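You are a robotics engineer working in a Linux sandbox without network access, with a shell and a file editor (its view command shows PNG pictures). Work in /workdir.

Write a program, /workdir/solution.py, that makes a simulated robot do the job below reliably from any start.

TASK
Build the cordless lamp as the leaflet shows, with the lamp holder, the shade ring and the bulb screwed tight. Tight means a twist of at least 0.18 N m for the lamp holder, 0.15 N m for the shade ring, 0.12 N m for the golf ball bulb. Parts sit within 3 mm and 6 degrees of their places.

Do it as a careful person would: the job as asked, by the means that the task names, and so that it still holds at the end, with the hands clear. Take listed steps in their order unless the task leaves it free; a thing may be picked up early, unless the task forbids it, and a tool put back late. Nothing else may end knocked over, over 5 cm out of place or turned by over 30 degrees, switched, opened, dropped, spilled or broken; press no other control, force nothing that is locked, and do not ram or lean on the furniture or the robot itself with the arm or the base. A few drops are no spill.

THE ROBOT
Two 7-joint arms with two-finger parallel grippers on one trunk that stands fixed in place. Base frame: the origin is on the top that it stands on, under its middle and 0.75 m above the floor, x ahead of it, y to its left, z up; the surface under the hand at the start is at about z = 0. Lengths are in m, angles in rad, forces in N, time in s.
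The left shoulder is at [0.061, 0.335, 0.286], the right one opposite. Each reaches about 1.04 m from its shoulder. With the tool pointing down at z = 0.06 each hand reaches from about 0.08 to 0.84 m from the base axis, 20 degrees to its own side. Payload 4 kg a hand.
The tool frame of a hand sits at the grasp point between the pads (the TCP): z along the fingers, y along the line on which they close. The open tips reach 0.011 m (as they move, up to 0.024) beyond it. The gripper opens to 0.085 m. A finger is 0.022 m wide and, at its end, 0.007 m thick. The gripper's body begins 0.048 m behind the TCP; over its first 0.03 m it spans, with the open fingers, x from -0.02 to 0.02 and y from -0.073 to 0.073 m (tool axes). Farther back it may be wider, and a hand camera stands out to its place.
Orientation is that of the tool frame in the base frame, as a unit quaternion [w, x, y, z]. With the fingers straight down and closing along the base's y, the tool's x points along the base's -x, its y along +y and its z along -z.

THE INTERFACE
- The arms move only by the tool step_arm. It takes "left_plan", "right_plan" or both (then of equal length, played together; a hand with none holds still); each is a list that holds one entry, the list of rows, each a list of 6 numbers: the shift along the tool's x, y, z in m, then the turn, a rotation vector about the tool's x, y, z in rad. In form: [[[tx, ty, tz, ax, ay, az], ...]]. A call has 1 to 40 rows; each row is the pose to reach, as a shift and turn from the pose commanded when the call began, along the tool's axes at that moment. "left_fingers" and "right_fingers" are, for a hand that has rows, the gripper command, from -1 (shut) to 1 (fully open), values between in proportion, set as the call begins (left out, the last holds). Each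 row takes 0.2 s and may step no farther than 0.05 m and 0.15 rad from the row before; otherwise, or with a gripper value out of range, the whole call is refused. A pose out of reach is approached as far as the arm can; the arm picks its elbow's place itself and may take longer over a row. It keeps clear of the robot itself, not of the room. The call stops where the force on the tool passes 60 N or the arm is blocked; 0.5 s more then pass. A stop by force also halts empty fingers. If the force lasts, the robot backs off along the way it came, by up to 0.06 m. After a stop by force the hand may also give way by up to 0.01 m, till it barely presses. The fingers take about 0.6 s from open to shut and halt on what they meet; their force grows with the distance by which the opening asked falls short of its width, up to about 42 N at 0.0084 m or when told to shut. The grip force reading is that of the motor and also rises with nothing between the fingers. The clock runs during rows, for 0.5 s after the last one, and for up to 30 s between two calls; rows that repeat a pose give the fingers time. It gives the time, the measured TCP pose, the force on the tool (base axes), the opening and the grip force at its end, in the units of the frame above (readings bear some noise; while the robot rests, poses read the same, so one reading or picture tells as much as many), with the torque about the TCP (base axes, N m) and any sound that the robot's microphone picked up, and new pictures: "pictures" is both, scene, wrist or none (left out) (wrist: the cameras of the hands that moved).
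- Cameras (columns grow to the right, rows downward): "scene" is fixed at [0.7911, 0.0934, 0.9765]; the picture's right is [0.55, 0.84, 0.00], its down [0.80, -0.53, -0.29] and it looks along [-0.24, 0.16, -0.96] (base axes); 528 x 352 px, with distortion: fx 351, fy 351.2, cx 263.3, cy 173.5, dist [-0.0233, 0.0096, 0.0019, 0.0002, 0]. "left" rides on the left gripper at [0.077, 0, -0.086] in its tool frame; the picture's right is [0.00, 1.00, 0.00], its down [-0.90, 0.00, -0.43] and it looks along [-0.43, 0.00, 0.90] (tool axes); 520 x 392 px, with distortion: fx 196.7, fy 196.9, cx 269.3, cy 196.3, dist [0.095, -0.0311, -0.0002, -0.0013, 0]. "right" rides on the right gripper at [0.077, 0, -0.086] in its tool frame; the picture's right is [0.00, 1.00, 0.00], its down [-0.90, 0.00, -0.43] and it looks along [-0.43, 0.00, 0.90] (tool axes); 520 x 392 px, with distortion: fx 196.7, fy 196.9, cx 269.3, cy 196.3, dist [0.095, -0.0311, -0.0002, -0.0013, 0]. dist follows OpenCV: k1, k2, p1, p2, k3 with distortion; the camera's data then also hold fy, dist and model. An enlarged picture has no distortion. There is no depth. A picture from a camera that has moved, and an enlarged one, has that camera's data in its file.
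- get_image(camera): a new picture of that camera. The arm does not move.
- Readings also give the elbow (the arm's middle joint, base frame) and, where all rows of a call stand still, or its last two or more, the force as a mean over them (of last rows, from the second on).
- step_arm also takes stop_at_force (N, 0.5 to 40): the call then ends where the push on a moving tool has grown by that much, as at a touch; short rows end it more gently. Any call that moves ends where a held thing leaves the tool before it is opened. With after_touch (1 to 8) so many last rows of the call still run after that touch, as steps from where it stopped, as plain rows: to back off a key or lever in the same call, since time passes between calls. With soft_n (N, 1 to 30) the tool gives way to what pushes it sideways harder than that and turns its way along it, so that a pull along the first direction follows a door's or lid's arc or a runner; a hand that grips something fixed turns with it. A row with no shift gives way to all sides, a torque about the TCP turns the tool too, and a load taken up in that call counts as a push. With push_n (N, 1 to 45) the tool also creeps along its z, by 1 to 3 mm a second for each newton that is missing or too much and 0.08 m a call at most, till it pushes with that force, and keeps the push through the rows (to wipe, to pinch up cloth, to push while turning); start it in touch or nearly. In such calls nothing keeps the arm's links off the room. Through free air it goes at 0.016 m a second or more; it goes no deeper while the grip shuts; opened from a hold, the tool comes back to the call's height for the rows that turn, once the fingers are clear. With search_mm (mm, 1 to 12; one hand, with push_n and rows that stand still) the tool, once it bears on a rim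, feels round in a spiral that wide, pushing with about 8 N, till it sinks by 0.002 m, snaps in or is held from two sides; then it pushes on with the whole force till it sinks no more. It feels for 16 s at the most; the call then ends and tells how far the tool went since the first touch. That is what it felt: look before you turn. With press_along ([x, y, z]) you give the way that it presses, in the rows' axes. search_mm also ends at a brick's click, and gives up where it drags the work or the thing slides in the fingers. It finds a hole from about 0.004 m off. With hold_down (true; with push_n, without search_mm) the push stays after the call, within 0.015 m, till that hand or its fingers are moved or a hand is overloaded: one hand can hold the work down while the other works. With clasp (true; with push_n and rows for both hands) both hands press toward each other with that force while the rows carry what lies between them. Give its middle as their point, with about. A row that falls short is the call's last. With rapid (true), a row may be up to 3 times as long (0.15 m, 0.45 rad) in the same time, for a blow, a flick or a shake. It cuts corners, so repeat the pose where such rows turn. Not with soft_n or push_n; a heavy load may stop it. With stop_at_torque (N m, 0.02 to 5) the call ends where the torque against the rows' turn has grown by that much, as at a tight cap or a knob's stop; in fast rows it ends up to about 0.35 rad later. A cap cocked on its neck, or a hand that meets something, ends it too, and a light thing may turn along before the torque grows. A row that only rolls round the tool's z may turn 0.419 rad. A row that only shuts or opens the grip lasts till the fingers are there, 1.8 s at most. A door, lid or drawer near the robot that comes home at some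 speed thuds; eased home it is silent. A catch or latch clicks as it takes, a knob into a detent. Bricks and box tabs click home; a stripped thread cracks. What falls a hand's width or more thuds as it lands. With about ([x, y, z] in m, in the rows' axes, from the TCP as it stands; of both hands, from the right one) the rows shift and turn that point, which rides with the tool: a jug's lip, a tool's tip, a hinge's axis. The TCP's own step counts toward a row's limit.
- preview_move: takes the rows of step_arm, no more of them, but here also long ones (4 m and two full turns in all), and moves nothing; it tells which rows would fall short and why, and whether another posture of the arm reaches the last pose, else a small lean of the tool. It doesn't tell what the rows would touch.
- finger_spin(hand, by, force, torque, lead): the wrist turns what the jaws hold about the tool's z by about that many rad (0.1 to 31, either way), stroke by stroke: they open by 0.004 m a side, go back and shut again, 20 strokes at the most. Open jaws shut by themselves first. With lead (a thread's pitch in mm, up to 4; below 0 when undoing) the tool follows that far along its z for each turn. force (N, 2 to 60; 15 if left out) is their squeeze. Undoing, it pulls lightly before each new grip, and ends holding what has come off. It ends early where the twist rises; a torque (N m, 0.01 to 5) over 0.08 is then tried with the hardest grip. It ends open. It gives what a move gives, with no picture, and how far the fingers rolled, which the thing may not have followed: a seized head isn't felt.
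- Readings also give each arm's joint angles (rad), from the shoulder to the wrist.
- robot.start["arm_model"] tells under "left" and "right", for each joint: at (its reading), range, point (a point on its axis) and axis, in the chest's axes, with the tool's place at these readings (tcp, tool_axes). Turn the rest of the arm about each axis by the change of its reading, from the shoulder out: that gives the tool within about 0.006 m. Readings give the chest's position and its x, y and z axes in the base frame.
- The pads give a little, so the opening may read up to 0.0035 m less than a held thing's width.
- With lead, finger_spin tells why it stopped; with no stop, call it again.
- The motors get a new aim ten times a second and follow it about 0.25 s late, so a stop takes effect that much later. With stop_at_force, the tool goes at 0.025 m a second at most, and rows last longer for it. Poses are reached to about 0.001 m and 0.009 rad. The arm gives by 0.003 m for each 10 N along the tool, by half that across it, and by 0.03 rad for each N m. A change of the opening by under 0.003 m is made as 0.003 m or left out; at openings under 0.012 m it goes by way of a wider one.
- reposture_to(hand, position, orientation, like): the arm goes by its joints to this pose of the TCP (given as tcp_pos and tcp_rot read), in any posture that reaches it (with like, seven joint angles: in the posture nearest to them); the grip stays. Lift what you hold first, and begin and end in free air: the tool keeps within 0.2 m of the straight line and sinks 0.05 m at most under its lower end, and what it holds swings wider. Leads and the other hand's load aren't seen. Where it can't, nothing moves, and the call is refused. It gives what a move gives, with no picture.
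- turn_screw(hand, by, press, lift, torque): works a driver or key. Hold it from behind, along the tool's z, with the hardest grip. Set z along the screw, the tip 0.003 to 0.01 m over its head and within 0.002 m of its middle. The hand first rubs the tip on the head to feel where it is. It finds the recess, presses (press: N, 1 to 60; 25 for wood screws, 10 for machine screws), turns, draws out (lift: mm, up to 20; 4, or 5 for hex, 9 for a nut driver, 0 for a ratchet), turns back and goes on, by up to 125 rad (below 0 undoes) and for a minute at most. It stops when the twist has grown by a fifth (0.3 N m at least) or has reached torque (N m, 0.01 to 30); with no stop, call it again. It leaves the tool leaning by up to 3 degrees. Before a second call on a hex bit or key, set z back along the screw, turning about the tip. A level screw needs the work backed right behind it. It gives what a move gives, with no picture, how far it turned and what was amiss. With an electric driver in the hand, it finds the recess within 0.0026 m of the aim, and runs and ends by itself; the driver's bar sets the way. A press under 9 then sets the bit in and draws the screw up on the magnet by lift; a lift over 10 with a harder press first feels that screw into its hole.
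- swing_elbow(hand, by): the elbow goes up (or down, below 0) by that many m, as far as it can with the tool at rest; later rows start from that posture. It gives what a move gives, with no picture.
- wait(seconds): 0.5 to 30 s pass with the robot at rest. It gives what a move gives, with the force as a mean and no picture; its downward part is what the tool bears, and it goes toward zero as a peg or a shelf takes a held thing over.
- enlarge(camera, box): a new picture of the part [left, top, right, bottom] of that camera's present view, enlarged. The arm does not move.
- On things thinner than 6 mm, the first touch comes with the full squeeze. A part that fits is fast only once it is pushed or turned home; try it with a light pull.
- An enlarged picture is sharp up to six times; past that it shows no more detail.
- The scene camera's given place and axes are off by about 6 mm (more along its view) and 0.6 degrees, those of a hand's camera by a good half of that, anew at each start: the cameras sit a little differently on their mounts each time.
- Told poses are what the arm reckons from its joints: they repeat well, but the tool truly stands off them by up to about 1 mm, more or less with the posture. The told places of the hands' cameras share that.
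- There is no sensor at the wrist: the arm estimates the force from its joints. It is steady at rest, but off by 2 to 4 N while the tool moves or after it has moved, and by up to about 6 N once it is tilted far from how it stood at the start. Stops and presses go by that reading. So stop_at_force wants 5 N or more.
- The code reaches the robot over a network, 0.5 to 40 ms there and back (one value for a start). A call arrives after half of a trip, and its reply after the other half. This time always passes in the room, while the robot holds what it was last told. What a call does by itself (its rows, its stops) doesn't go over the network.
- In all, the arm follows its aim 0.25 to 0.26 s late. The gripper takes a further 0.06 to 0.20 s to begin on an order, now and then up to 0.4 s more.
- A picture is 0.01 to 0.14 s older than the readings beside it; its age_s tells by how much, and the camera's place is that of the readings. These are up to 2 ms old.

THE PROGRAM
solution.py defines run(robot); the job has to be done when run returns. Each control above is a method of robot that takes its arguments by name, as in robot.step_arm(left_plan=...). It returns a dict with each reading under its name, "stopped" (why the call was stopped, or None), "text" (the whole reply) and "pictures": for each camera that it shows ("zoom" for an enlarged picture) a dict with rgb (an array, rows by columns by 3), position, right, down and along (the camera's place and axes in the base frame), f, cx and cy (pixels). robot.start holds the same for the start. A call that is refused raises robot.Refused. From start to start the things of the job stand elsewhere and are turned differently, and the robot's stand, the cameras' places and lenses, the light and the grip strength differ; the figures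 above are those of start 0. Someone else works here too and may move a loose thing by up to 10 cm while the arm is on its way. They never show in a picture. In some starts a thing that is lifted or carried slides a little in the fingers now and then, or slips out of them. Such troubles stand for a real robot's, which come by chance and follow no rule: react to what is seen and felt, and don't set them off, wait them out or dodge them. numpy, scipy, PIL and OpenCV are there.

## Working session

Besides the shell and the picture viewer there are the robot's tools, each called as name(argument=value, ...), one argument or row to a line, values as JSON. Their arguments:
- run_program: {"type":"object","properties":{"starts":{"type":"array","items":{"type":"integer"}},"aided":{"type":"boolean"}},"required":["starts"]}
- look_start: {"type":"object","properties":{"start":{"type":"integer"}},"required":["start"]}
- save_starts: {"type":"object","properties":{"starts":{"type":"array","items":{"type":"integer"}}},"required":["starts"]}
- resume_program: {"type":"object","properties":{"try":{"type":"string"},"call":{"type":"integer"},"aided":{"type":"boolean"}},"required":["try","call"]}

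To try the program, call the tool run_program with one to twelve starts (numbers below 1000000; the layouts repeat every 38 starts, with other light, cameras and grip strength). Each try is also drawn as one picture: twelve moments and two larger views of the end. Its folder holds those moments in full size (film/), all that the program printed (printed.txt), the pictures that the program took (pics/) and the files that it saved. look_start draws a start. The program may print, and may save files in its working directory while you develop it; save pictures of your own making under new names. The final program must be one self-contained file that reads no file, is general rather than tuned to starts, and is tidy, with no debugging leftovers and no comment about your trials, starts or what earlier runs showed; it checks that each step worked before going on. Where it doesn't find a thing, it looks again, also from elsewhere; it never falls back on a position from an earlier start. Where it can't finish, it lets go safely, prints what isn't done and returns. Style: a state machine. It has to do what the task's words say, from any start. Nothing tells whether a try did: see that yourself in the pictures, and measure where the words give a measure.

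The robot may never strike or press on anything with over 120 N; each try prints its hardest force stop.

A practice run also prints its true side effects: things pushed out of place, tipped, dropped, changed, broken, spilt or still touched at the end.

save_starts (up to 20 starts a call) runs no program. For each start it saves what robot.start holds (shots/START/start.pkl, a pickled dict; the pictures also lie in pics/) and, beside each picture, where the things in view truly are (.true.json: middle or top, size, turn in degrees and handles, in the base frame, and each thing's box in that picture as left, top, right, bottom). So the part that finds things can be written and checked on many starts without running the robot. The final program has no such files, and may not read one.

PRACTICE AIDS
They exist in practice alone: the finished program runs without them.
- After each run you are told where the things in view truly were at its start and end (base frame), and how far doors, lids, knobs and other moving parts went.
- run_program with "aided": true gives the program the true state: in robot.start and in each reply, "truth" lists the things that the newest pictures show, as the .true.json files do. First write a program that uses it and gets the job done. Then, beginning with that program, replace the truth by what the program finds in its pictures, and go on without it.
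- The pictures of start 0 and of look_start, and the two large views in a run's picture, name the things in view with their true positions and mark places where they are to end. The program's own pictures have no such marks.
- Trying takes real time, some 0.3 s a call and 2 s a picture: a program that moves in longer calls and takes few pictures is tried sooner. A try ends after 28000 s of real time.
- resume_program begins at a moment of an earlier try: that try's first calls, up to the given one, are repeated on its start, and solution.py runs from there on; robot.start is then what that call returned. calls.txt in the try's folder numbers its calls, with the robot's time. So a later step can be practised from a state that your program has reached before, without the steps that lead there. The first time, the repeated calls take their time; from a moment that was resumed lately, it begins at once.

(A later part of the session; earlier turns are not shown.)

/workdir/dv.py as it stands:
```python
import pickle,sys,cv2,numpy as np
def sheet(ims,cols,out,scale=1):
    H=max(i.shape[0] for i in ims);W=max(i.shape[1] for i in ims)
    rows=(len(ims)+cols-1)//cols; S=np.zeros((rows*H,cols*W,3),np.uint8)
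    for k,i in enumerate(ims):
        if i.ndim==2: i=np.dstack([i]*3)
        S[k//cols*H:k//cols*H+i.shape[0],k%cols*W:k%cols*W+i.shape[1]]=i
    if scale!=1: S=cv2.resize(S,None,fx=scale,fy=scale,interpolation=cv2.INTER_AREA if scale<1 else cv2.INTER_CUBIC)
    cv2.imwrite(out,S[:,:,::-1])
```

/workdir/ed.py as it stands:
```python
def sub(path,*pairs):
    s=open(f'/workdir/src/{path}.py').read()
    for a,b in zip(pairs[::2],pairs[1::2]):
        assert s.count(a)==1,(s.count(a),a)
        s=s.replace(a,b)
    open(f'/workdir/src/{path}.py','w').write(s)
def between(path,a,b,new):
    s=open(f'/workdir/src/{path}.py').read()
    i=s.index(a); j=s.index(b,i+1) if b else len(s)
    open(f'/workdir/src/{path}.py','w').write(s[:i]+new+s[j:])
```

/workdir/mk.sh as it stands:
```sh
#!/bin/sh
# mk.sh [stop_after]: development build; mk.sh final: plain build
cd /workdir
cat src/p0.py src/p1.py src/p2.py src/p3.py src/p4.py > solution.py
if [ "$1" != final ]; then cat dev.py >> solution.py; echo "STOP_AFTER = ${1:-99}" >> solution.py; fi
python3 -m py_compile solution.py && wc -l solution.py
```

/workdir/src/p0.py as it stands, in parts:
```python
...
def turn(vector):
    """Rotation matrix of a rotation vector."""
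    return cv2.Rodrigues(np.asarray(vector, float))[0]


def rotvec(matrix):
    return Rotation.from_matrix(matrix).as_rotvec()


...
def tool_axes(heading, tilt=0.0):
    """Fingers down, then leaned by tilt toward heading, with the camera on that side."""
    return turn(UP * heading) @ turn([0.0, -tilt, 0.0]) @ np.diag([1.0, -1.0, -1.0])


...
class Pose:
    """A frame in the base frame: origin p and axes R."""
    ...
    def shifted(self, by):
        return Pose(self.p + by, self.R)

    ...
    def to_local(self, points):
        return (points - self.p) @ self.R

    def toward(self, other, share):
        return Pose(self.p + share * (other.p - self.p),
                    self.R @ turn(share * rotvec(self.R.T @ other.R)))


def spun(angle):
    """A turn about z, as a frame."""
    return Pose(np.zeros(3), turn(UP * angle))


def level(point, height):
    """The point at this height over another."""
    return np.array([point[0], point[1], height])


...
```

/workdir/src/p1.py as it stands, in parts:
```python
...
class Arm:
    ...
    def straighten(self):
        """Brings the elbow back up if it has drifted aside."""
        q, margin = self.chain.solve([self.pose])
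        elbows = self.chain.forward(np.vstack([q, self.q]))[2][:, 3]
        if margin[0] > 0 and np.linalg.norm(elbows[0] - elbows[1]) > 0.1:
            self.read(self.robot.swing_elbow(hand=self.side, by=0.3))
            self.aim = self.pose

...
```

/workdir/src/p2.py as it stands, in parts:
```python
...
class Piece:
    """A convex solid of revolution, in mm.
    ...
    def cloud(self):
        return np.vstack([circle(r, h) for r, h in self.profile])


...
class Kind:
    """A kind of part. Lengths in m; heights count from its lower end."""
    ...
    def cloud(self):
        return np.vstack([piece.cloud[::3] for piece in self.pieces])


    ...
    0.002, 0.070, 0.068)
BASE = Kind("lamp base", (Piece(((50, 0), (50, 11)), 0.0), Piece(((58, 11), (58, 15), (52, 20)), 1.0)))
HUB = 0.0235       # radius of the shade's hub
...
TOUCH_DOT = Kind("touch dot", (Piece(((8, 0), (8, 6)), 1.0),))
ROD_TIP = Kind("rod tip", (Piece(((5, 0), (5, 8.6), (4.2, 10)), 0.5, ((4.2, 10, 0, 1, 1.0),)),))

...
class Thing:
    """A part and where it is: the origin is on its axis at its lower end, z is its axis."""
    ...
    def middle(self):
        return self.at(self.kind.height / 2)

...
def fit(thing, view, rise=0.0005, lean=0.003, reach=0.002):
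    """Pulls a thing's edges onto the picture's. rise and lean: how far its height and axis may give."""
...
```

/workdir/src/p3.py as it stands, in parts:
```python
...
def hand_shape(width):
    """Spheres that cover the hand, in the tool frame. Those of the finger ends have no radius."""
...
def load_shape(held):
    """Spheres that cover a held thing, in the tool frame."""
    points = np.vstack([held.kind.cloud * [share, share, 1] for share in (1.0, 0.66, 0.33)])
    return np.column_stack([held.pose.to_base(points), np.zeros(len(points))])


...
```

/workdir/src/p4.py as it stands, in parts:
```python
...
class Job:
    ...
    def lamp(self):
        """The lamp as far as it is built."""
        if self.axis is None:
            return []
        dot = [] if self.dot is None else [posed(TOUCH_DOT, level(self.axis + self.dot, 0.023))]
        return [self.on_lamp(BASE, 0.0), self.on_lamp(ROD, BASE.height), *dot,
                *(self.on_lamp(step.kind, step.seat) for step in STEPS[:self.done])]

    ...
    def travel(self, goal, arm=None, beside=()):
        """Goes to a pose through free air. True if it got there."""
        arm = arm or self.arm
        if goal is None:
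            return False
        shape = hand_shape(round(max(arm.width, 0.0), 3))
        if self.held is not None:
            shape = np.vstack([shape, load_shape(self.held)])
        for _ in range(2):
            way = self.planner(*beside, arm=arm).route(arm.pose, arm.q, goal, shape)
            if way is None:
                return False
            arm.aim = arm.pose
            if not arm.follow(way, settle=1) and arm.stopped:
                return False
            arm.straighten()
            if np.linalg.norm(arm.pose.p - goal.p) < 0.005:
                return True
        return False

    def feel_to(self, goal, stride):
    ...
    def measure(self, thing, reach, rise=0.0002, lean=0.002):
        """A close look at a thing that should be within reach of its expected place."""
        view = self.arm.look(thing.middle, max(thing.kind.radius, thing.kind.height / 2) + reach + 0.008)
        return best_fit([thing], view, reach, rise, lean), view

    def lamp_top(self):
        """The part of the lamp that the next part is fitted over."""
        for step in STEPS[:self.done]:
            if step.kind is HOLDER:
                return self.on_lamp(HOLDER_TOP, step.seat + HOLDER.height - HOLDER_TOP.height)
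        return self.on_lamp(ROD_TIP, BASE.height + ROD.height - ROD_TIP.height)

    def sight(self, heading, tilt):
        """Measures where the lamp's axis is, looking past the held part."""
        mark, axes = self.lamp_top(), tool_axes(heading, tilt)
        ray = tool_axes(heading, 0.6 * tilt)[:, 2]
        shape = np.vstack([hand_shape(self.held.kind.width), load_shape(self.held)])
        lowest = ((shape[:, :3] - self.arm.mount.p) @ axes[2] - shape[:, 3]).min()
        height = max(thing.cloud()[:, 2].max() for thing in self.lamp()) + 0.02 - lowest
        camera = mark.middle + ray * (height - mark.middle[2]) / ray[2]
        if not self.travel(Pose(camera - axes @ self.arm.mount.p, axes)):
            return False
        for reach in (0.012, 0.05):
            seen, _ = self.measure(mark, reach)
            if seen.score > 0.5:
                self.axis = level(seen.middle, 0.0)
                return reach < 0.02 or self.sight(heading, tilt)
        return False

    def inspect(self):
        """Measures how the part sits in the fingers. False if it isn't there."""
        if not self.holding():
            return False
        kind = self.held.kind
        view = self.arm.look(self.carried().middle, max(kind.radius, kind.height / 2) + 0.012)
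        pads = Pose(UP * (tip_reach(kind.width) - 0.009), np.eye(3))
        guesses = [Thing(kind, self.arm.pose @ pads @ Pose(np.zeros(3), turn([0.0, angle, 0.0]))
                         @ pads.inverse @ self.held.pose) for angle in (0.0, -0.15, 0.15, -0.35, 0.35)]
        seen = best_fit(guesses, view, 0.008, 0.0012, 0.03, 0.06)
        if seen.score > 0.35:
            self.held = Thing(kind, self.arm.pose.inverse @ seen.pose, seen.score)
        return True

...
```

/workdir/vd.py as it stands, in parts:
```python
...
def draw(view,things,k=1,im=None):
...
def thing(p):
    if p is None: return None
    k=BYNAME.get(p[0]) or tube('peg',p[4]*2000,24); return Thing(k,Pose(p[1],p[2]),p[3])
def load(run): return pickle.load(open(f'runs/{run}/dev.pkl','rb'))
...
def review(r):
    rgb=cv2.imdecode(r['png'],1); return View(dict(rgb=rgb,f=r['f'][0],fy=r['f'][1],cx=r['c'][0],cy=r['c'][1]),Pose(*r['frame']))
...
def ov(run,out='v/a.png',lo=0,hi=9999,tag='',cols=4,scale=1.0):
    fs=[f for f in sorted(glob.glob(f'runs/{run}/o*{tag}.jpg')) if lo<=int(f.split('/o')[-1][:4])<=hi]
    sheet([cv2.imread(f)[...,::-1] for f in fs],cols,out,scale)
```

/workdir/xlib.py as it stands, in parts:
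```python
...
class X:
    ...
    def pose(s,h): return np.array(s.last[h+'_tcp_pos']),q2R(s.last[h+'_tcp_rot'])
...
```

```bash
cd /workdir && sed -n 1,75p runs/019_start21/log.txt | cut -c1-170; python3 -c "
from vd import *
ov('019_start21',lo=0,hi=66,tag='fit',cols=4,scale=0.8)"
```

```text
[   0.0 r    0 c0] STATE park foot collar 0
[   6.4 r    4 c1]      step_ 28 {} p [466.7 493.3 399. ] F [ 1.9 -2.1  1. ] Mz -0.1 w 85.1 0.1 q [ 0.   0.3  0.6  1.2 -0.2  1.6  1. ] 
[  10.3 r    7 c2]      step_ 17 {} p [258.  636.6 399.6] F [ 1.9 -0.8  0.9] Mz 0.12 w 85.1 0.0 q [-0.2  0.2  1.   1.5 -0.1  1.6  0.2] 
[  16.0 r   10 c3]      step_ 26 {} p [ 252.4 -638.1  399.6] F [-0.2 -0.1 -0.3] Mz -0.09 w 85.1 0.0 q [-0.8  0.1  0.2  1.4 -0.   1.6  0. ] 
[  16.0 r   10 c3] STATE find_lamp foot collar 0
[  17.8 r   12 c5]      step_ 6 {} p [257.7 636.6 400.7] F [ 0.6 -2.3  0.2] Mz 0.04 w 85.1 0.1 q [-0.2  0.2  1.   1.5 -0.1  1.6  0.2] 
[  21.2 r   14 c6]      step_ 14 {} p [ 442.2 -461.7  384.8] F [-1.  -1.2 -0.7] Mz -0.06 w 85.1 0.0 q [-0.4  0.1 -0.1  1.5  0.   1.4  0. ] 
[  21.9 r   15 c7]      step_ 1 {'fingers': 1.0} p [ 442.1 -461.8  384.7] F [-1.  -1.3 -0.5] Mz -0.06 w 85.1 0.2 q [-0.4  0.1 -0.1  1.5  0.   1.4  0. ] 
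[  21.9 r   16 c8]   saw lamp base 0.76 at [ 513.1 -329.3   12. ] err [  -0.9   -5.3 -102. ] tilt 0.7/0
[  21.9 r   17 c9]   fit lamp base 0.87 moved [0.6 0.3 0.1] at [ 513.7 -328.6   10.7] err [  -0.3   -4.6 -103.3] tilt 0.7/0
[  21.9 r   17 c9] STATE calibrate foot collar 0
[  28.7 r   21 c10]      step_ 27 {} p [ 513.5 -328.   313.8] F [ 0.6 -1.6  0.6] Mz 0.01 w 85.1 0.0 q [-0.4  0.4 -0.6  1.4  0.2  1.4  1.7] 
[  28.7 r   21 c11]   fit rod tip 0.74 moved [ 3.3  6.9 -0. ] at [ 517.  -321.7  223. ] err [  3.    2.3 109. ] tilt 0.0/0
[  28.7 r   22 c12]   fit lamp base 0.87 moved [ 3.4  6.7 -0. ] at [ 517.1 -321.8   10. ] err [   3.1    2.2 -104. ] tilt 0.0/0
[  32.7 r   24 c13]      step_ 16 {} p [ 511.1 -336.8  310.4] F [-2.7  0.8  1.2] Mz -0.42 w 85.1 0.0 q [-0.9  0.5 -0.6  1.6 -0.6  1.3  1.9] 
[  32.7 r   25 c14]   fit rod tip 0.7 moved [ 4.5  6.3 -0. ] at [ 518.2 -322.2  223. ] err [  4.2   1.8 109. ] tilt 0.0/0
[  37.7 r   28 c15]      step_ 22 {} p [ 513.4 -328.   313.8] F [0.6 0.4 0.3] Mz -0.04 w 85.1 0.0 q [-0.1  0.4 -0.2  1.4  0.1  1.4 -0. ] 
[  37.7 r   28 c16]   fit rod tip 0.7 moved [ 1.3  1.4 -0. ] at [ 515.  -327.2  223. ] err [  1.   -3.2 109. ] tilt 0.0/0
[  37.7 r   28 c17]   fit lamp base 0.9 moved [0.7 1.9 0. ] at [ 514.4 -326.6   10. ] err [   0.4   -2.6 -104. ] tilt 0.0/0
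[  42.9 r   31 c18]      step_ 22 {} p [ 511.7 -321.1  309.9] F [ 2.6 -1.7  0.2] Mz -0.24 w 85.1 0.1 q [ 0.6  0.4  0.1  1.7  0.8  1.4 -2.1] 
[  42.9 r   32 c19]   fit rod tip 0.66 moved [-2.1  1.9  0. ] at [ 511.6 -326.7  223. ] err [ -2.4  -2.7 109. ] tilt 0.0/0
[  46.7 r   34 c20]      step_ 16 {} p [ 514.  -328.3  313.7] F [-1.  -0.3  0.2] Mz 0.09 w 85.1 0.2 q [ 0.1  0.3  0.1  1.4 -0.   1.4 -1.8] 
[  46.7 r   35 c21]   fit rod tip 0.78 moved [-3.1  5.3 -0. ] at [ 510.6 -323.3  223. ] err [ -3.4   0.7 109. ] tilt 0.0/0
[  46.7 r   35 c22]   fit lamp base 0.87 moved [-2.7  5.9  0. ] at [ 511.1 -322.6   10. ] err [  -2.9    1.4 -104. ] tilt 0.0/0
[  46.7 r   35 c22]   mount 8 [-3.6  0.5 -4.4] [-2.2  0.8  0.7] axis [ 514.2 -323.4    0. ] miss 0.3
[  52.3 r   38 c23]      step_ 24 {} p [ 451.5 -325.5  384.1] F [ 0.2 -0.9 -1.8] Mz 0.01 w 85.1 0.1 q [-0.1  0.1 -0.1  1.5  0.   1.4  0. ] 
[  53.0 r   39 c24]      step_ 1 {'fingers': 1.0} p [ 451.5 -325.5  384.1] F [ 0.1 -0.9 -1.8] Mz 0.02 w 85.1 0.1 q [-0.1  0.1 -0.1  1.5  0.   1.4  0. ] 
[  53.0 r   43 c25]   saw small ball 0.96 at [ 519.3 -510.1   19.3] err [ 0.3  0.9 -2.7] tilt 0.5/0
[  53.0 r   43 c25]   saw spacer 0.9 at [ 431.  -436.1    9.1] err [ 0.   0.9 -1.9] tilt 0.0/0
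[  53.0 r   43 c25]   saw large ball 0.64 at [ 335.1 -518.5   28.7] err [ 0.1  0.5 -2.3] tilt 0.4/0
[  53.0 r   47 c26] STATE survey foot collar 0
[  61.6 r   49 c27]      step_ 14 {} p [ 427.3 -602.4  383.7] F [ 0.8 -1.1 -1.2] Mz -0.05 w 85.1 0.1 q [-0.5  0.2  0.2  1.3 -0.1  1.4  0.1] 
[  62.3 r   50 c28]      step_ 1 {'fingers': 1.0} p [ 427.4 -602.4  383.7] F [ 0.8 -1.1 -1.1] Mz -0.03 w 85.1 0.1 q [-0.5  0.2  0.2  1.3 -0.1  1.4  0.1] 
[  62.3 r   68 c29]   saw spacer 0.95 at [ 494.1 -646.9    9. ] err [ 1.1  0.1 -2. ] tilt 0.0/0
[  62.3 r   68 c29]   saw small ball 0.95 at [ 520.1 -509.5   19.5] err [ 1.1  1.5 -2.5] tilt 0.1/0
[  62.3 r   68 c29]   saw medium ball 0.95 at [ 458.9 -570.7   23.7] err [ 0.9  1.3 -3.3] tilt 0.1/0
[  62.3 r   68 c29]   saw spacer 0.95 at [ 431.4 -436.2    9.1] err [ 0.4  0.8 -1.9] tilt 0.1/0
[  62.3 r   68 c29]   saw neck sleeve 0.87 at [ 496.3 -707.3   15. ] err [ 1.3  0.7 -2. ] tilt 0.2/0
[  62.3 r   68 c29]   saw foot collar 0.74 at [ 575.  -561.5   12.3] err [ 1.   0.5 -1.7] tilt 0.4/0
[  85.3 r   82 c31]      step_ 19 {} p [ 689.1 -277.6  385.1] F [ 0.  -1.5  0.3] Mz -0.06 w 85.1 0.0 q [ 0.1  0.8  0.   0.5 -0.   1.8  0. ] 
[  86.0 r   82 c32]      step_ 1 {'fingers': 1.0} p [ 689.  -277.7  385.4] F [-0.1 -1.5  0.4] Mz -0.06 w 85.1 0.0 q [ 0.1  0.8  0.   0.5 -0.   1.8  0. ] 
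[  86.0 r   93 c33]   saw shade 0.97 at [ 692.9 -152.6   48.1] err [-0.1  1.4 -1.9] tilt 0.4/0
[  86.0 r   93 c33]   saw lamp holder 0.95 at [ 774.1 -307.4   32. ] err [ 0.1  1.6 -2. ] tilt 0.4/0
[  86.0 r   93 c33]   saw shade ring 0.78 at [ 854.  -242.3   11.7] err [ 0.   1.7 -1.3] tilt 0.8/0
[ 102.4 r  103 c35]      step_ 23 {} p [ 237.8 -462.9  383.6] F [ 0.5 -2.   0.7] Mz 0.03 w 85.1 0.0 q [-0.4 -0.3  0.1  1.9  0.1  1.5 -0.1] 
[ 103.1 r  104 c36]      step_ 1 {'fingers': 1.0} p [ 237.9 -463.   383.6] F [ 0.4 -2.1  0.8] Mz 0.04 w 85.1 0.0 q [-0.4 -0.3  0.1  1.9  0.1  1.5 -0.1] 
[ 103.1 r  114 c37]   saw large ball 0.96 at [ 335.9 -519.1   28.5] err [ 0.9 -0.1 -2.5] tilt 0.3/0
[ 103.1 r  114 c37]   saw spacer 0.94 at [ 431.4 -436.9    9.1] err [ 0.4  0.1 -1.9] tilt 0.1/0
[ 120.2 r  125 c39]      step_ 26 {} p [623.7 -39.4 382.8] F [ 0.2 -1.3  1. ] Mz -0.05 w 85.1 0.0 q [ 0.4  0.8 -0.2  0.5  0.2  1.8 -0. ] 
[ 120.9 r  126 c40]      step_ 1 {'fingers': 1.0} p [623.7 -39.5 383. ] F [ 0.  -1.3  0.9] Mz -0.05 w 85.1 0.0 q [ 0.4  0.8 -0.2  0.5  0.2  1.8 -0. ] 
[ 132.9 r  142 c43]      step_ 13 {} p [ 738.6 -235.2  348.4] F [-0.8  1.5  0.9] Mz -0.24 w 85.1 0.0 q [ 0.   0.6 -0.2  1.   0.1  1.1 -0.1] 
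[ 133.7 r  142 c44]      step_ 1 {'fingers': 1.0} p [ 738.6 -235.1  348.2] F [-0.9  1.5  1. ] Mz -0.24 w 85.1 0.0 q [ 0.   0.6 -0.2  1.   0.1  1.1 -0.1] 
[ 133.7 r  158 c45]   saw lamp holder 0.92 at [ 774.1 -307.4   32. ] err [ 0.1  1.6 -2. ] tilt 0.2/0
[ 133.7 r  158 c45]   saw bulb 0.72 at [ 899.  -173.1   20.8] err [ 1.   1.9 -2.2] tilt 84.9/95
[ 133.7 r  158 c45]   saw shade ring 0.7 at [ 853.9 -242.3   11.3] err [-0.1  1.7 -1.7] tilt 0.3/0
[ 133.7 r  169 c46] STATE find foot collar 0
[ 155.5 r  172 c47]      step_ 20 {} p [ 515.4 -535.1  384.6] F [0.7 0.6 0.2] Mz 0.0 w 85.1 0.0 q [-0.4  0.3 -0.   1.2  0.   1.5  0. ] 
[ 156.2 r  173 c48]      step_ 1 {'fingers': 1.0} p [ 515.4 -535.1  384.5] F [0.7 0.5 0.2] Mz 0.0 w 85.1 0.1 q [-0.4  0.3 -0.   1.2  0.   1.4  0. ] 
[ 156.2 r  183 c49]   saw small ball 0.97 at [ 519.4 -509.5   19.4] err [ 0.4  1.5 -2.6] tilt 0.1/0
[ 156.2 r  183 c49]   saw medium ball 0.96 at [ 458.4 -570.8   24.1] err [ 0.4  1.2 -2.9] tilt 0.3/0
[ 156.2 r  183 c49]   saw spacer 0.86 at [ 493.7 -646.4    9.3] err [ 0.7  0.6 -1.7] tilt 0.1/0
[ 156.2 r  183 c49]   saw foot collar 0.85 at [ 574.3 -561.4   12.1] err [ 0.3  0.6 -1.9] tilt 0.4/0
[ 156.2 r  183 c49]   saw neck sleeve 0.79 at [ 495.7 -706.9   15.1] err [ 0.7  1.1 -1.9] tilt 0.2/0
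[ 156.2 r  189 c50] STATE grasp foot collar 0
[ 156.2 r  190 c50]   grasp merit -0.48 head -118 tilt -40 open 56 p [ 570.3 -568.8   31.3]
[ 172.8 r  194 c51]      step_ 23 {} p [ 569.7 -569.1   85.6] F [-1.6  0.6 -0.2] Mz -0.23 w 85.1 0.1 q [-0.7  1.   0.1  1.3 -0.8  1.2 -0.8] 
[ 174.4 r  194 c52]      step_ 2 {'fingers': 0.318} p [ 569.6 -568.6   86.1] F [-1.2  0.  -0.8] Mz -0.21 w 56.0 0.0 q [-0.7  1.   0.1  1.3 -0.8  1.2 -0.9] 
[ 174.4 r  195 c53]   fit foot collar 0.85 moved [0.3 0.7 0.4] at [ 574.7 -560.6   14.5] err [0.7 1.4 0.5] tilt 0.0/0
[ 175.2 r  195 c54]      step_ 1 {} p [ 571.  -568.6   86.2] F [-1.9  0.5 -0.4] Mz -0.34 w 56.0 0.1 q [-0.7  1.   0.1  1.3 -0.8  1.2 -0.9] 
[ 177.5 r  197 c55]      step_ 9 {'t_force': 7} p [ 571.2 -568.1   41.1] F [-0.7 -0.4  1.3] Mz -0.05 w 56.0 0.1 q [-0.7  1.   0.1  1.3 -0.8  1.2 -0.8] 
[ 178.8 r  198 c56]      step_ 4 {'t_force': 7} p [ 571.1 -567.9   31.1] F [-1.2  0.   2. ] Mz -0.07 w 56.0 0.0 q [-0.7  1.1  0.1  1.3 -0.8  1.2 -0.8] 
[ 180.5 r  200 c57]      step_ 4 {'fingers': -0.294} p [ 571.1 -567.9   31.2] F [-0.9  0.   2.3] Mz -0.04 w 39.6 20.8 q [-0.7  1.1  0.1  1.3 -0.8  1.2 -0.8] 
[ 182.2 r  202 c58]      step_ 6 {} p [ 571.1 -567.8   66. ] F [-1.9 -0.6 -1.8] Mz -0.33 w 39.6 21.3 q [-0.7  1.   0.1  1.3 -0.8  1.2 -0.8] 
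[ 182.2 r  202 c59]   fit foot collar 0.82 moved [ 0.7  0.5 -0.6] at [ 575.  -560.2   49. ] err [ 1.   2.8 -0. ] tilt 0.1/0
[ 182.2 r  202 c59]   held True (array([10.1, -0.1, 25.9]), array([-0.641, -0.002, -0.768]))
```

View /workdir/v/a.png

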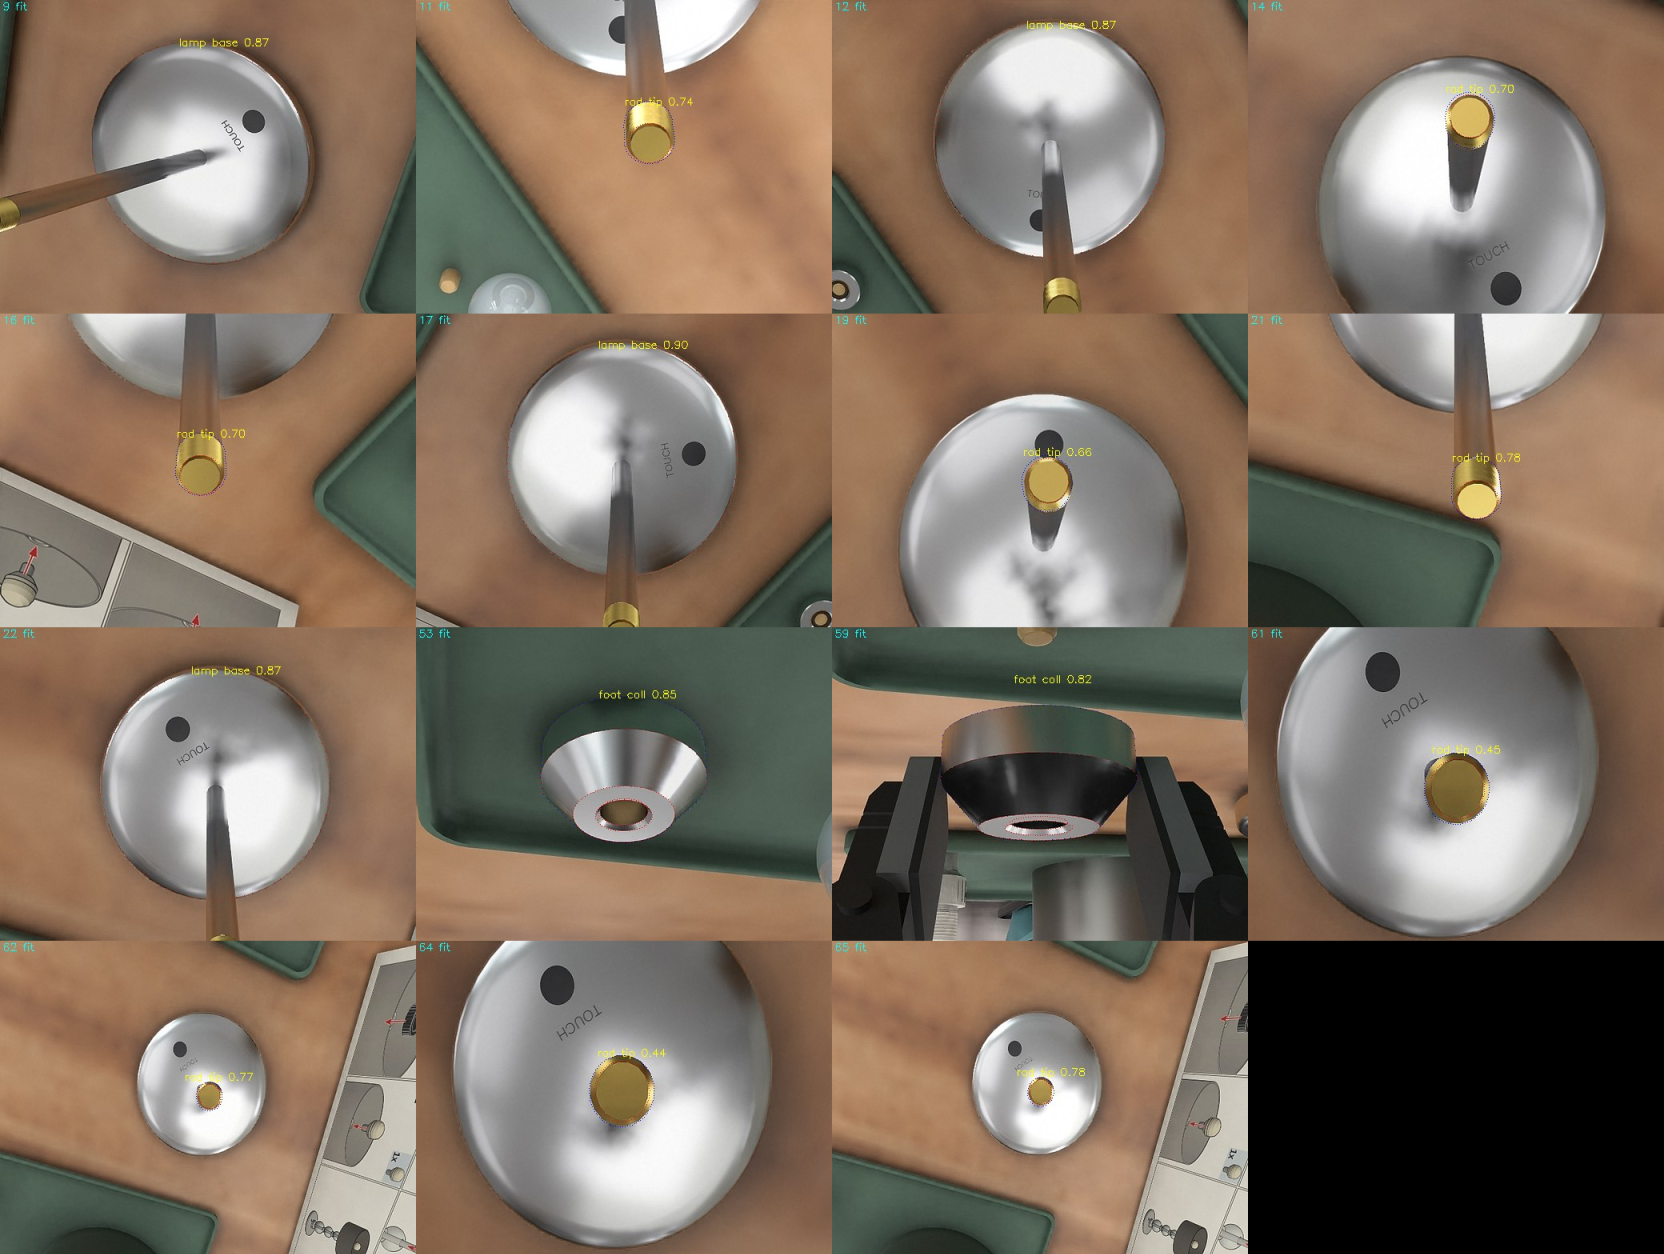

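```bash
cd /workdir && cat > t12.py <<'E'
from vd import *
R=[]
for run in ('019_start21','019_start0'):
    D=load(run); rs=[r for r in D['rec'] if r['tag']=='fit' and r['found'][0][0]=='rod tip']
    R+=rs[:7]+rs[-2:]
V=[review(r) for r in R]
for ro,ri,ch in ((5,4.2,1.4),(4.8,4.0,1.0),(4.8,3.8,1.0),(4.7,3.9,0.8),(4.7,3.7,1.0),(4.9,3.9,1.0),(4.6,3.8,1.0),(4.75,3.95,1.0),(4.75,3.85,1.5)):
    K=Kind("rod tip", (Piece(((ro, 0), (ro, 10-ch), (ri, 10)), 0.7, ((ri, 10, 0, 1, 1.0),)),))
    sc=[]
    for r,v in zip(R,V):
        t=thing(r['found'][0]); t=Thing(K,t.pose)
        sc.append(fit(t,v,0.0002,0.002,0.001).score)
    print(ro,ri,ch,np.round(sc,2),round(np.mean(sc),3))
E
python3 t12.py
```

```text
5 4.2 1.4 [0.72 0.68 0.7  0.69 0.75 0.47 0.78 0.83 0.85 0.8  0.76 0.81 0.67 0.78 0.8  0.74 0.85 0.65] 0.741
4.8 4.0 1.0 [0.84 0.85 0.82 0.83 0.84 0.76 0.74 0.79 0.75 0.61 0.81 0.71 0.8  0.68 0.61 0.81 0.72 0.71] 0.761
4.8 3.8 1.0 [0.75 0.92 0.69 0.88 0.73 0.68 0.74 0.74 0.76 0.54 0.82 0.65 0.77 0.66 0.53 0.83 0.75 0.72] 0.731
4.7 3.9 0.8 [0.8  0.88 0.75 0.83 0.66 0.65 0.74 0.78 0.74 0.55 0.75 0.64 0.74 0.6  0.55 0.77 0.72 0.7 ] 0.714
4.7 3.7 1.0 [0.69 0.86 0.7  0.84 0.77 0.42 0.73 0.64 0.64 0.53 0.62 0.54 0.58 0.52 0.49 0.58 0.67 0.65] 0.636
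4.9 3.9 1.0 [0.82 0.91 0.74 0.86 0.68 0.8  0.75 0.77 0.75 0.63 0.88 0.76 0.86 0.63 0.62 0.86 0.73 0.72] 0.765
4.6 3.8 1.0 [0.67 0.84 0.66 0.77 0.72 0.43 0.72 0.72 0.68 0.51 0.61 0.55 0.53 0.58 0.5  0.6  0.69 0.67] 0.637
4.75 3.95 1.0 [0.83 0.86 0.79 0.83 0.7  0.74 0.73 0.79 0.76 0.57 0.78 0.72 0.78 0.66 0.58 0.79 0.73 0.73] 0.743
4.75 3.85 1.5 [0.76 0.9  0.72 0.86 0.77 0.66 0.74 0.79 0.78 0.54 0.75 0.61 0.73 0.66 0.52 0.77 0.75 0.72] 0.724
```

```bash
cd /workdir && grep -h "mount" runs/019_start0/log.txt; cat > t12.py <<'E'
from vd import *
K=Kind("rod tip", (Piece(((4.9, 0), (4.9, 9), (4.0, 10)), 0.7, ((4.0, 10, 0, 1, 1.0),)),))
for run in ('019_start21','019_start0'):
    D=load(run); rs=[r for r in D['rec'] if r['tag']=='fit' and r['found'][0][0] in('rod tip','lamp base')]
    print(run)
    for r in rs[:10]+(rs[17:28] if run.endswith('t0') else []):
        v=review(r); t=thing(r['found'][0]); 
        if t.kind is ROD_TIP: t=Thing(K,t.pose)
        u=t
        for _ in range(3): u=fit(u,v,0.02,0.002,0.0012)
        a,b=v.frame.to_local(t.middle),v.frame.to_local(u.middle)
        print(r['call'],t.kind.name,round(t.score,2),round(u.score,2),'z %.1f'%(1000*(u.middle[2]-t.kind.height/2)),'range %.1f d %.1f'%(a[2]*1000,(b[2]-a[2])*1000), t.middle*1000, a*1000)
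E
python3 t12.py; python3 - <<'E'
import json,glob
for n in range(0,38,3):
    for f in glob.glob(f'/workdir/shots/{n}/pics/*scene*.true.json'):
        for x in json.load(open(f)):
            if x['name']=='lamp base': print(n,x.get('centre'),x.get('size'),end='; ')
E
```

```text
[  47.2 r   36 c21]   mount 8 [ 1.5 -1.6  1.7] [-2.9 -4.1 -0.8] axis [379.3 162.8   0. ] miss 2.9
[  75.6 r   57 c35]   mount 8 [ 0.9 -1.5  1.6] [-2.7 -0.5  0.3] axis [379.1 162.6   0. ] miss 0.9
019_start21
9 lamp base 0.87 0.87 z 1.7 range 459.7 d -1.0 [ 513.73 -328.57   10.66] [-149.06 -104.37  459.72]
11 rod tip 0.0 0.82 z 215.0 range 190.2 d 3.1 [ 517.01 -321.7   222.99] [  5.17 -11.21 190.2 ]
12 lamp base 0.87 0.87 z -0.7 range 382.6 d 0.6 [ 517.09 -321.82    9.97] [   4.63 -102.71  382.56]
14 rod tip 0.0 0.9 z 213.4 range 196.7 d 4.3 [ 518.2  -322.24  223.  ] [  3.52  53.05 196.69]
16 rod tip 0.0 0.8 z 215.1 range 191.7 d 3.1 [ 515.03 -327.18  222.99] [ -0.77  -8.58 191.71]
17 lamp base 0.9 0.88 z 0.0 range 384.0 d -0.0 [ 514.43 -326.62   10.01] [  -1.47 -100.02  383.95]
19 rod tip 0.0 0.85 z 214.1 range 192.0 d 3.6 [ 511.64 -326.65  223.  ] [  1.57  62.76 191.98]
21 rod tip 0.0 0.67 z 215.7 range 193.9 d 2.7 [ 510.63 -323.31  222.99] [  4.79  -3.77 193.86]
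22 lamp base 0.87 0.87 z 0.5 range 386.3 d -0.4 [ 511.06 -322.64   10.03] [  5.18 -94.87 386.34]
61 rod tip 0.0 0.79 z 217.5 range 140.1 d 0.4 [ 514.15 -322.07  222.97] [  5.   -64.26 140.1 ]
019_start0
8 lamp base 0.78 0.88 z 7.8 range 476.0 d -7.6 [378.82 162.58  10.32] [ 37.92 -48.69 476.  ]
10 rod tip 0.0 0.8 z 222.1 range 194.9 d -4.5 [378.28 162.15 223.01] [ -0.65  -6.59 194.94]
11 lamp base 0.65 0.68 z 0.4 range 387.0 d -0.3 [379.99 162.89  10.  ] [  1.79 -98.72 386.99]
13 rod tip 0.0 0.85 z 219.4 range 194.6 d -1.3 [378.   162.3  222.99] [ -2.02  60.64 194.55]
15 rod tip 0.0 0.7 z 222.0 range 194.3 d -4.3 [378.42 164.28 222.99] [ -0.99  -6.88 194.29]
16 lamp base 0.75 0.89 z 7.7 range 385.9 d -7.3 [378.87 162.66  10.06] [  1.05 -99.81 385.85]
18 rod tip 0.0 0.85 z 218.9 range 193.8 d -0.9 [380.48 164.14 222.99] [ -2.04  61.93 193.78]
20 rod tip 0.0 0.79 z 222.0 range 195.0 d -4.4 [380.64 163.06 223.01] [ -1.66  -5.63 195.02]
21 lamp base 0.77 0.72 z 3.2 range 386.9 d -3.1 [380.99 160.64  10.  ] [ -3.64 -98.18 386.86]
24 rod tip 0.0 0.79 z 221.9 range 195.2 d -4.3 [378.34 161.78 223.01] [ -2.2   -6.5  195.17]
75 rod tip 0.0 0.67 z 217.4 range 188.4 d 0.7 [379.65 163.49 222.99] [ -1.24 -17.52 188.44]
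102 rod tip 0.0 0.72 z 217.4 range 197.7 d 0.9 [379.48 163.59 223.  ] [ -0.42 -16.35 197.71]
128 rod tip 0.0 0.71 z 217.3 range 189.8 d 0.7 [379.3  163.21 223.  ] [ -1.96 -17.39 189.8 ]Traceback (most recent call last):
  File "<stdin>", line 5, in <module>
TypeError: string indices must be integers, not 'str'
```

```bash
cd /workdir && cat > t12.py <<'E'
from vd import *
R=[]
for run,err in (('019_start21',Pose(np.array([-3.6,.5,-4.4])/1e3,turn(np.array([-2.2,.8,.7])/1e3))),('019_start0',Pose(np.array([.9,-1.5,1.6])/1e3,turn(np.array([-2.7,-.5,.3])/1e3)))):
    D=load(run); rs=[r for r in D['rec'] if r['tag']=='fit' and r['found'][0][0] in('lamp base',)]
    print([x for x in rs[0]['truth'] if x['name']=='lamp base'])
    ax=D['snap'][-1]['axis']
    for r in rs[:4]:
        v=review(r); v.frame=v.frame@err; R.append((v,ax))
for prof in (((58,11),(58,15),(52,20)),((59,11),(59,15),(52,20)),((59,11),(59,13),(54,20)),((60,8),(60,12),(54,20)),((59,3),(59,15),(54,20)),((58.5,11),(58.5,16),(52,20)),((59,14),(59,17),(52,20)),((60,3),(60,10),(56,18)),((58.5,16),(58.5,18),(52,20))):
    K=Kind("lamp base",(Piece(((50, 0), (50, 11)), 0.0), Piece(prof,1.0)))
    o=[fit(Thing(K,spun(0).shifted(ax)),v,0.0002,0.002,0.003) for v,ax in R]
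    print(prof,np.round([t.score for t in o],2),np.round([np.linalg.norm(t.pose.p-ax)*1e3 for t,(v,ax) in zip(o,R)],1))
ims=[]
for v,ax in R[1::2]:
    ims.append(draw(v,[Thing(BASE,spun(0).shifted(ax))],2))
sheet(ims,2,'v/a.png',0.85)
E
python3 t12.py
```

```text
[{'name': 'lamp base', 'centre': [0.514, -0.324, 0.114], 'size': [0.12, 0.12, 0.228], 'yaw': 13.0, 'tilt': 0, 'foot_top_z': [0.0, 0.228]}]
[{'name': 'lamp base', 'centre': [0.379, 0.162, 0.114], 'size': [0.12, 0.12, 0.228], 'yaw': -77.0, 'tilt': 0, 'foot_top_z': [0.0, 0.228]}]
((58, 11), (58, 15), (52, 20)) [0.63 0.77 0.76 0.75 0.66 0.75 0.65 0.67] [1.4 2.3 2.4 2.  0.7 1.5 0.6 0.7]
((59, 11), (59, 15), (52, 20)) [0.86 0.84 0.86 0.87 0.89 0.9  0.89 0.88] [0.9 1.5 1.7 1.7 0.4 0.9 0.5 0.5]
((59, 11), (59, 13), (54, 20)) [0.87 0.87 0.89 0.86 0.87 0.9  0.89 0.89] [1.5 1.5 1.7 2.  0.7 1.3 1.  0.7]
((60, 8), (60, 12), (54, 20)) [0.68 0.69 0.62 0.6  0.62 0.69 0.69 0.85] [2.  0.5 2.1 3.3 1.9 2.4 2.  1.5]
((59, 3), (59, 15), (54, 20)) [0.81 0.83 0.81 0.85 0.85 0.88 0.88 0.88] [0.5 1.3 1.7 1.7 1.  0.6 0.5 0.7]
((58.5, 11), (58.5, 16), (52, 20)) [0.87 0.87 0.89 0.85 0.87 0.88 0.85 0.88] [0.8 1.9 1.6 1.5 0.1 0.8 0.6 0.2]
((59, 14), (59, 17), (52, 20)) [0.77 0.74 0.66 0.73 0.86 0.78 0.82 0.88] [0.5 1.6 1.2 1.8 0.4 1.  0.5 0.7]
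((60, 3), (60, 10), (56, 18)) [0.72 0.74 0.66 0.76 0.77 0.86 0.85 0.88] [2.4 0.3 2.3 3.2 2.1 1.6 1.7 1.6]
((58.5, 16), (58.5, 18), (52, 20)) [0.87 0.83 0.86 0.86 0.87 0.9  0.89 0.88] [0.3 2.2 1.9 1.1 0.4 0.3 0.2 0.2]
```

View /workdir/v/a.png

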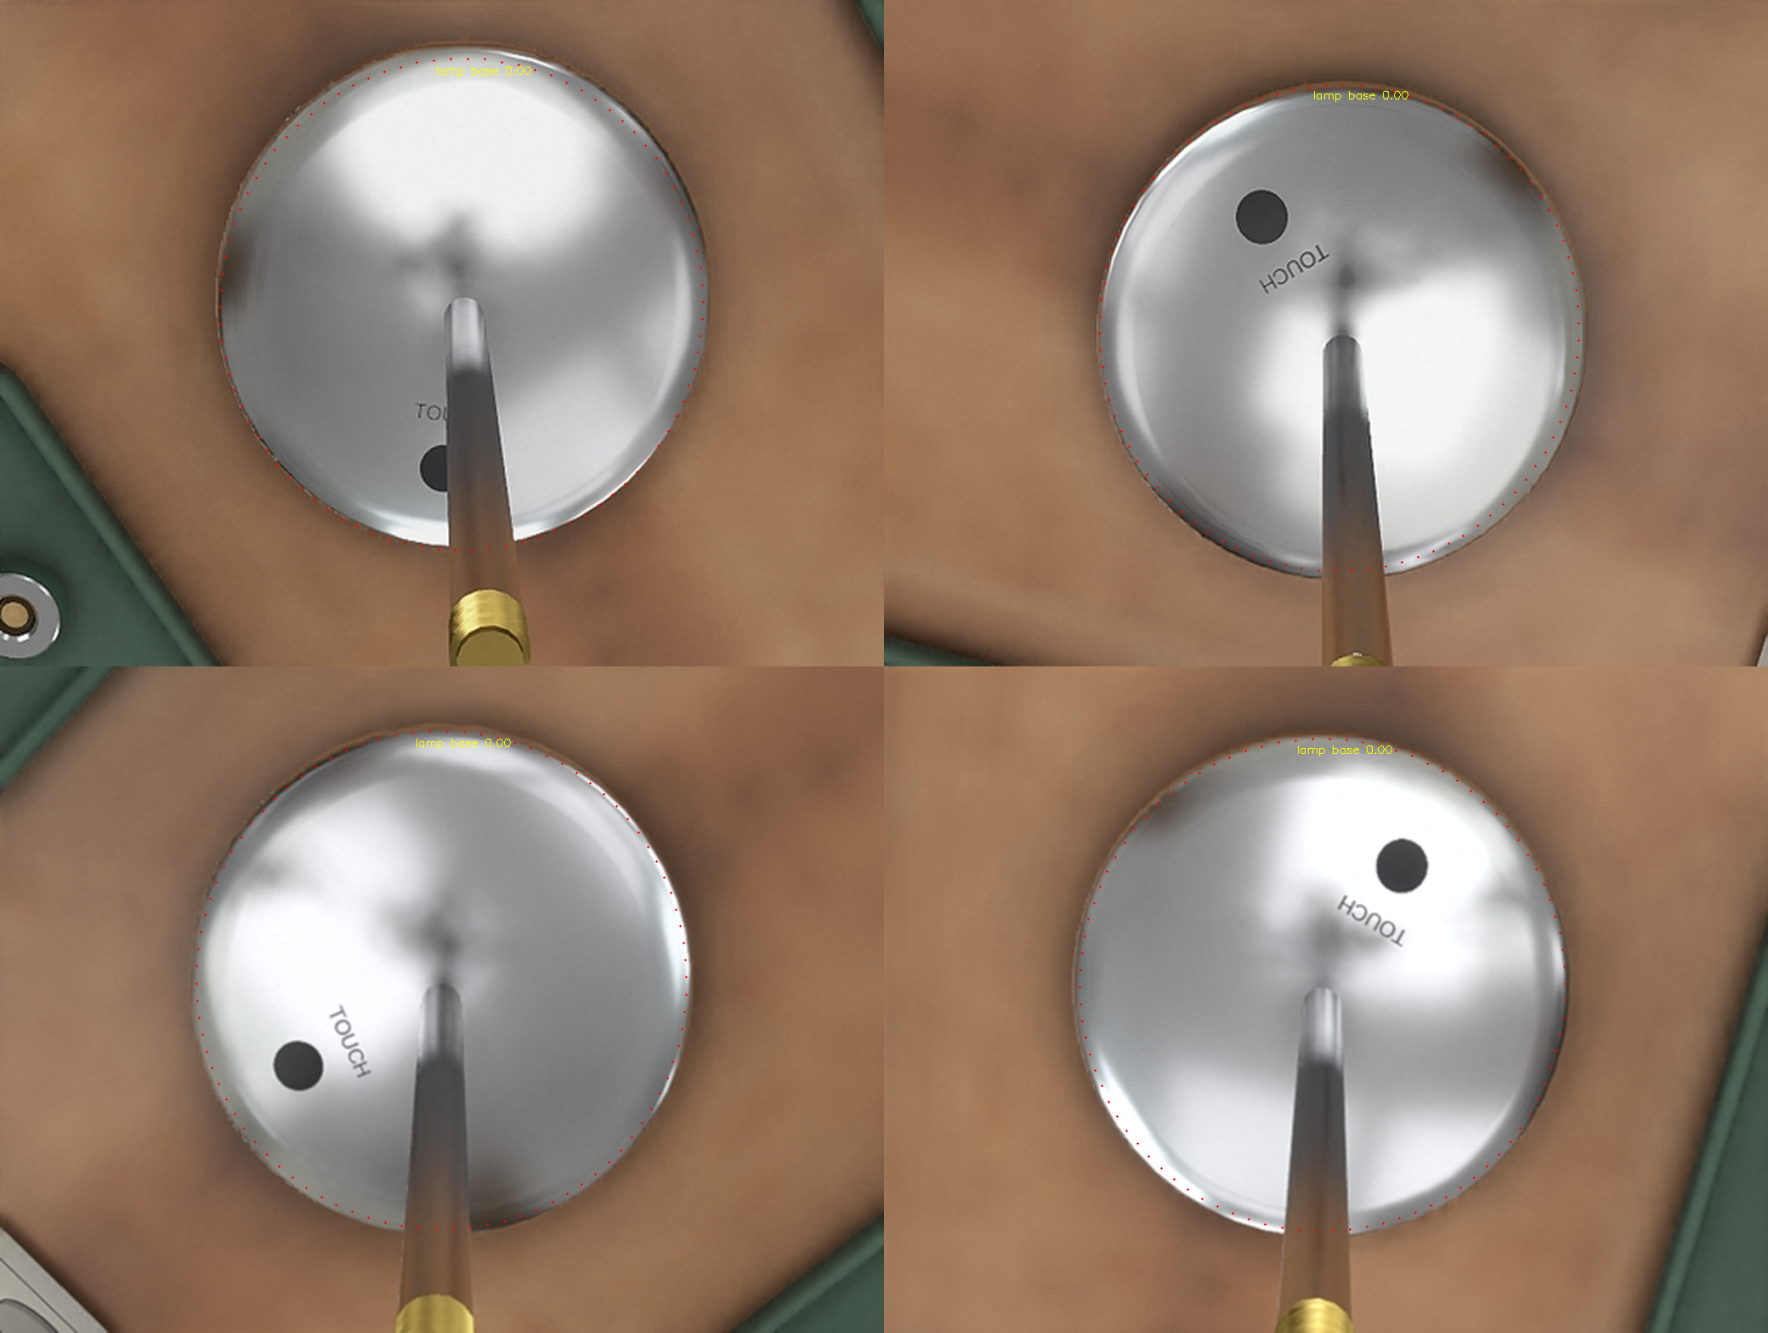

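```bash
cd /workdir && python3 - <<'E'
from ed import *
sub('p2','Piece(((58, 11), (58, 15), (52, 20)), 1.0)','Piece(((59, 11), (58.7, 16), (52, 20)), 1.0)',
 'Piece(((5, 0), (5, 8.6), (4.2, 10)), 0.5, ((4.2, 10, 0, 1, 1.0),))','Piece(((4.9, 0), (4.9, 9), (4, 10)), 0.7, ((4, 10, 0, 1, 1.0),))')
sub('p4','max(thing.kind.radius, thing.kind.height / 2) + reach + 0.008)','max(thing.kind.radius, thing.kind.height / 2, 0.014) + reach + 0.008)')
between('p4','    def sight(self','    def inspect','''    def sight(self, heading, tilt):
        """Measures where the lamp's axis is, looking past the held part."""
        axes, ray = tool_axes(heading, tilt), tool_axes(heading, 0.6 * tilt)[:, 2]
        shape = np.vstack([hand_shape(self.held.kind.width), load_shape(self.held)])
        lowest = ((shape[:, :3] - self.arm.mount.p) @ axes[2] - shape[:, 3]).min()
        height = max(thing.cloud()[:, 2].max() for thing in self.lamp()) + 0.02 - lowest
        for reach in (0.012, 0.05, 0.012):
            mark = self.lamp_top()
            camera = mark.middle + ray * (height - mark.middle[2]) / ray[2]
            if not self.travel(Pose(camera - axes @ self.arm.mount.p, axes)):
                return False
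            seen, _ = self.measure(mark, reach)
            if seen.score > 0.5:
                self.axis = level(seen.middle, 0.0)
                if reach < 0.02:
                    return True
        return False

''')
sub('p4','''        for _ in range(2):
            way = self.planner''','''        for _ in range(2):
            if arm.pose.near(goal):
                break
            way = self.planner''','''            arm.straighten()
            if np.linalg.norm(arm.pose.p - goal.p) < 0.005:
                return True
        return False
''','''            arm.straighten()
        return arm.pose.near(goal)
''')
sub('p0','''    def toward(self''','''    def near(self, other):
        return np.linalg.norm(self.p - other.p) < 0.005 and np.linalg.norm(rotvec(self.R.T @ other.R)) < 0.05

    def toward(self''')
E
./mk.sh
```

```text
1666 solution.py
```

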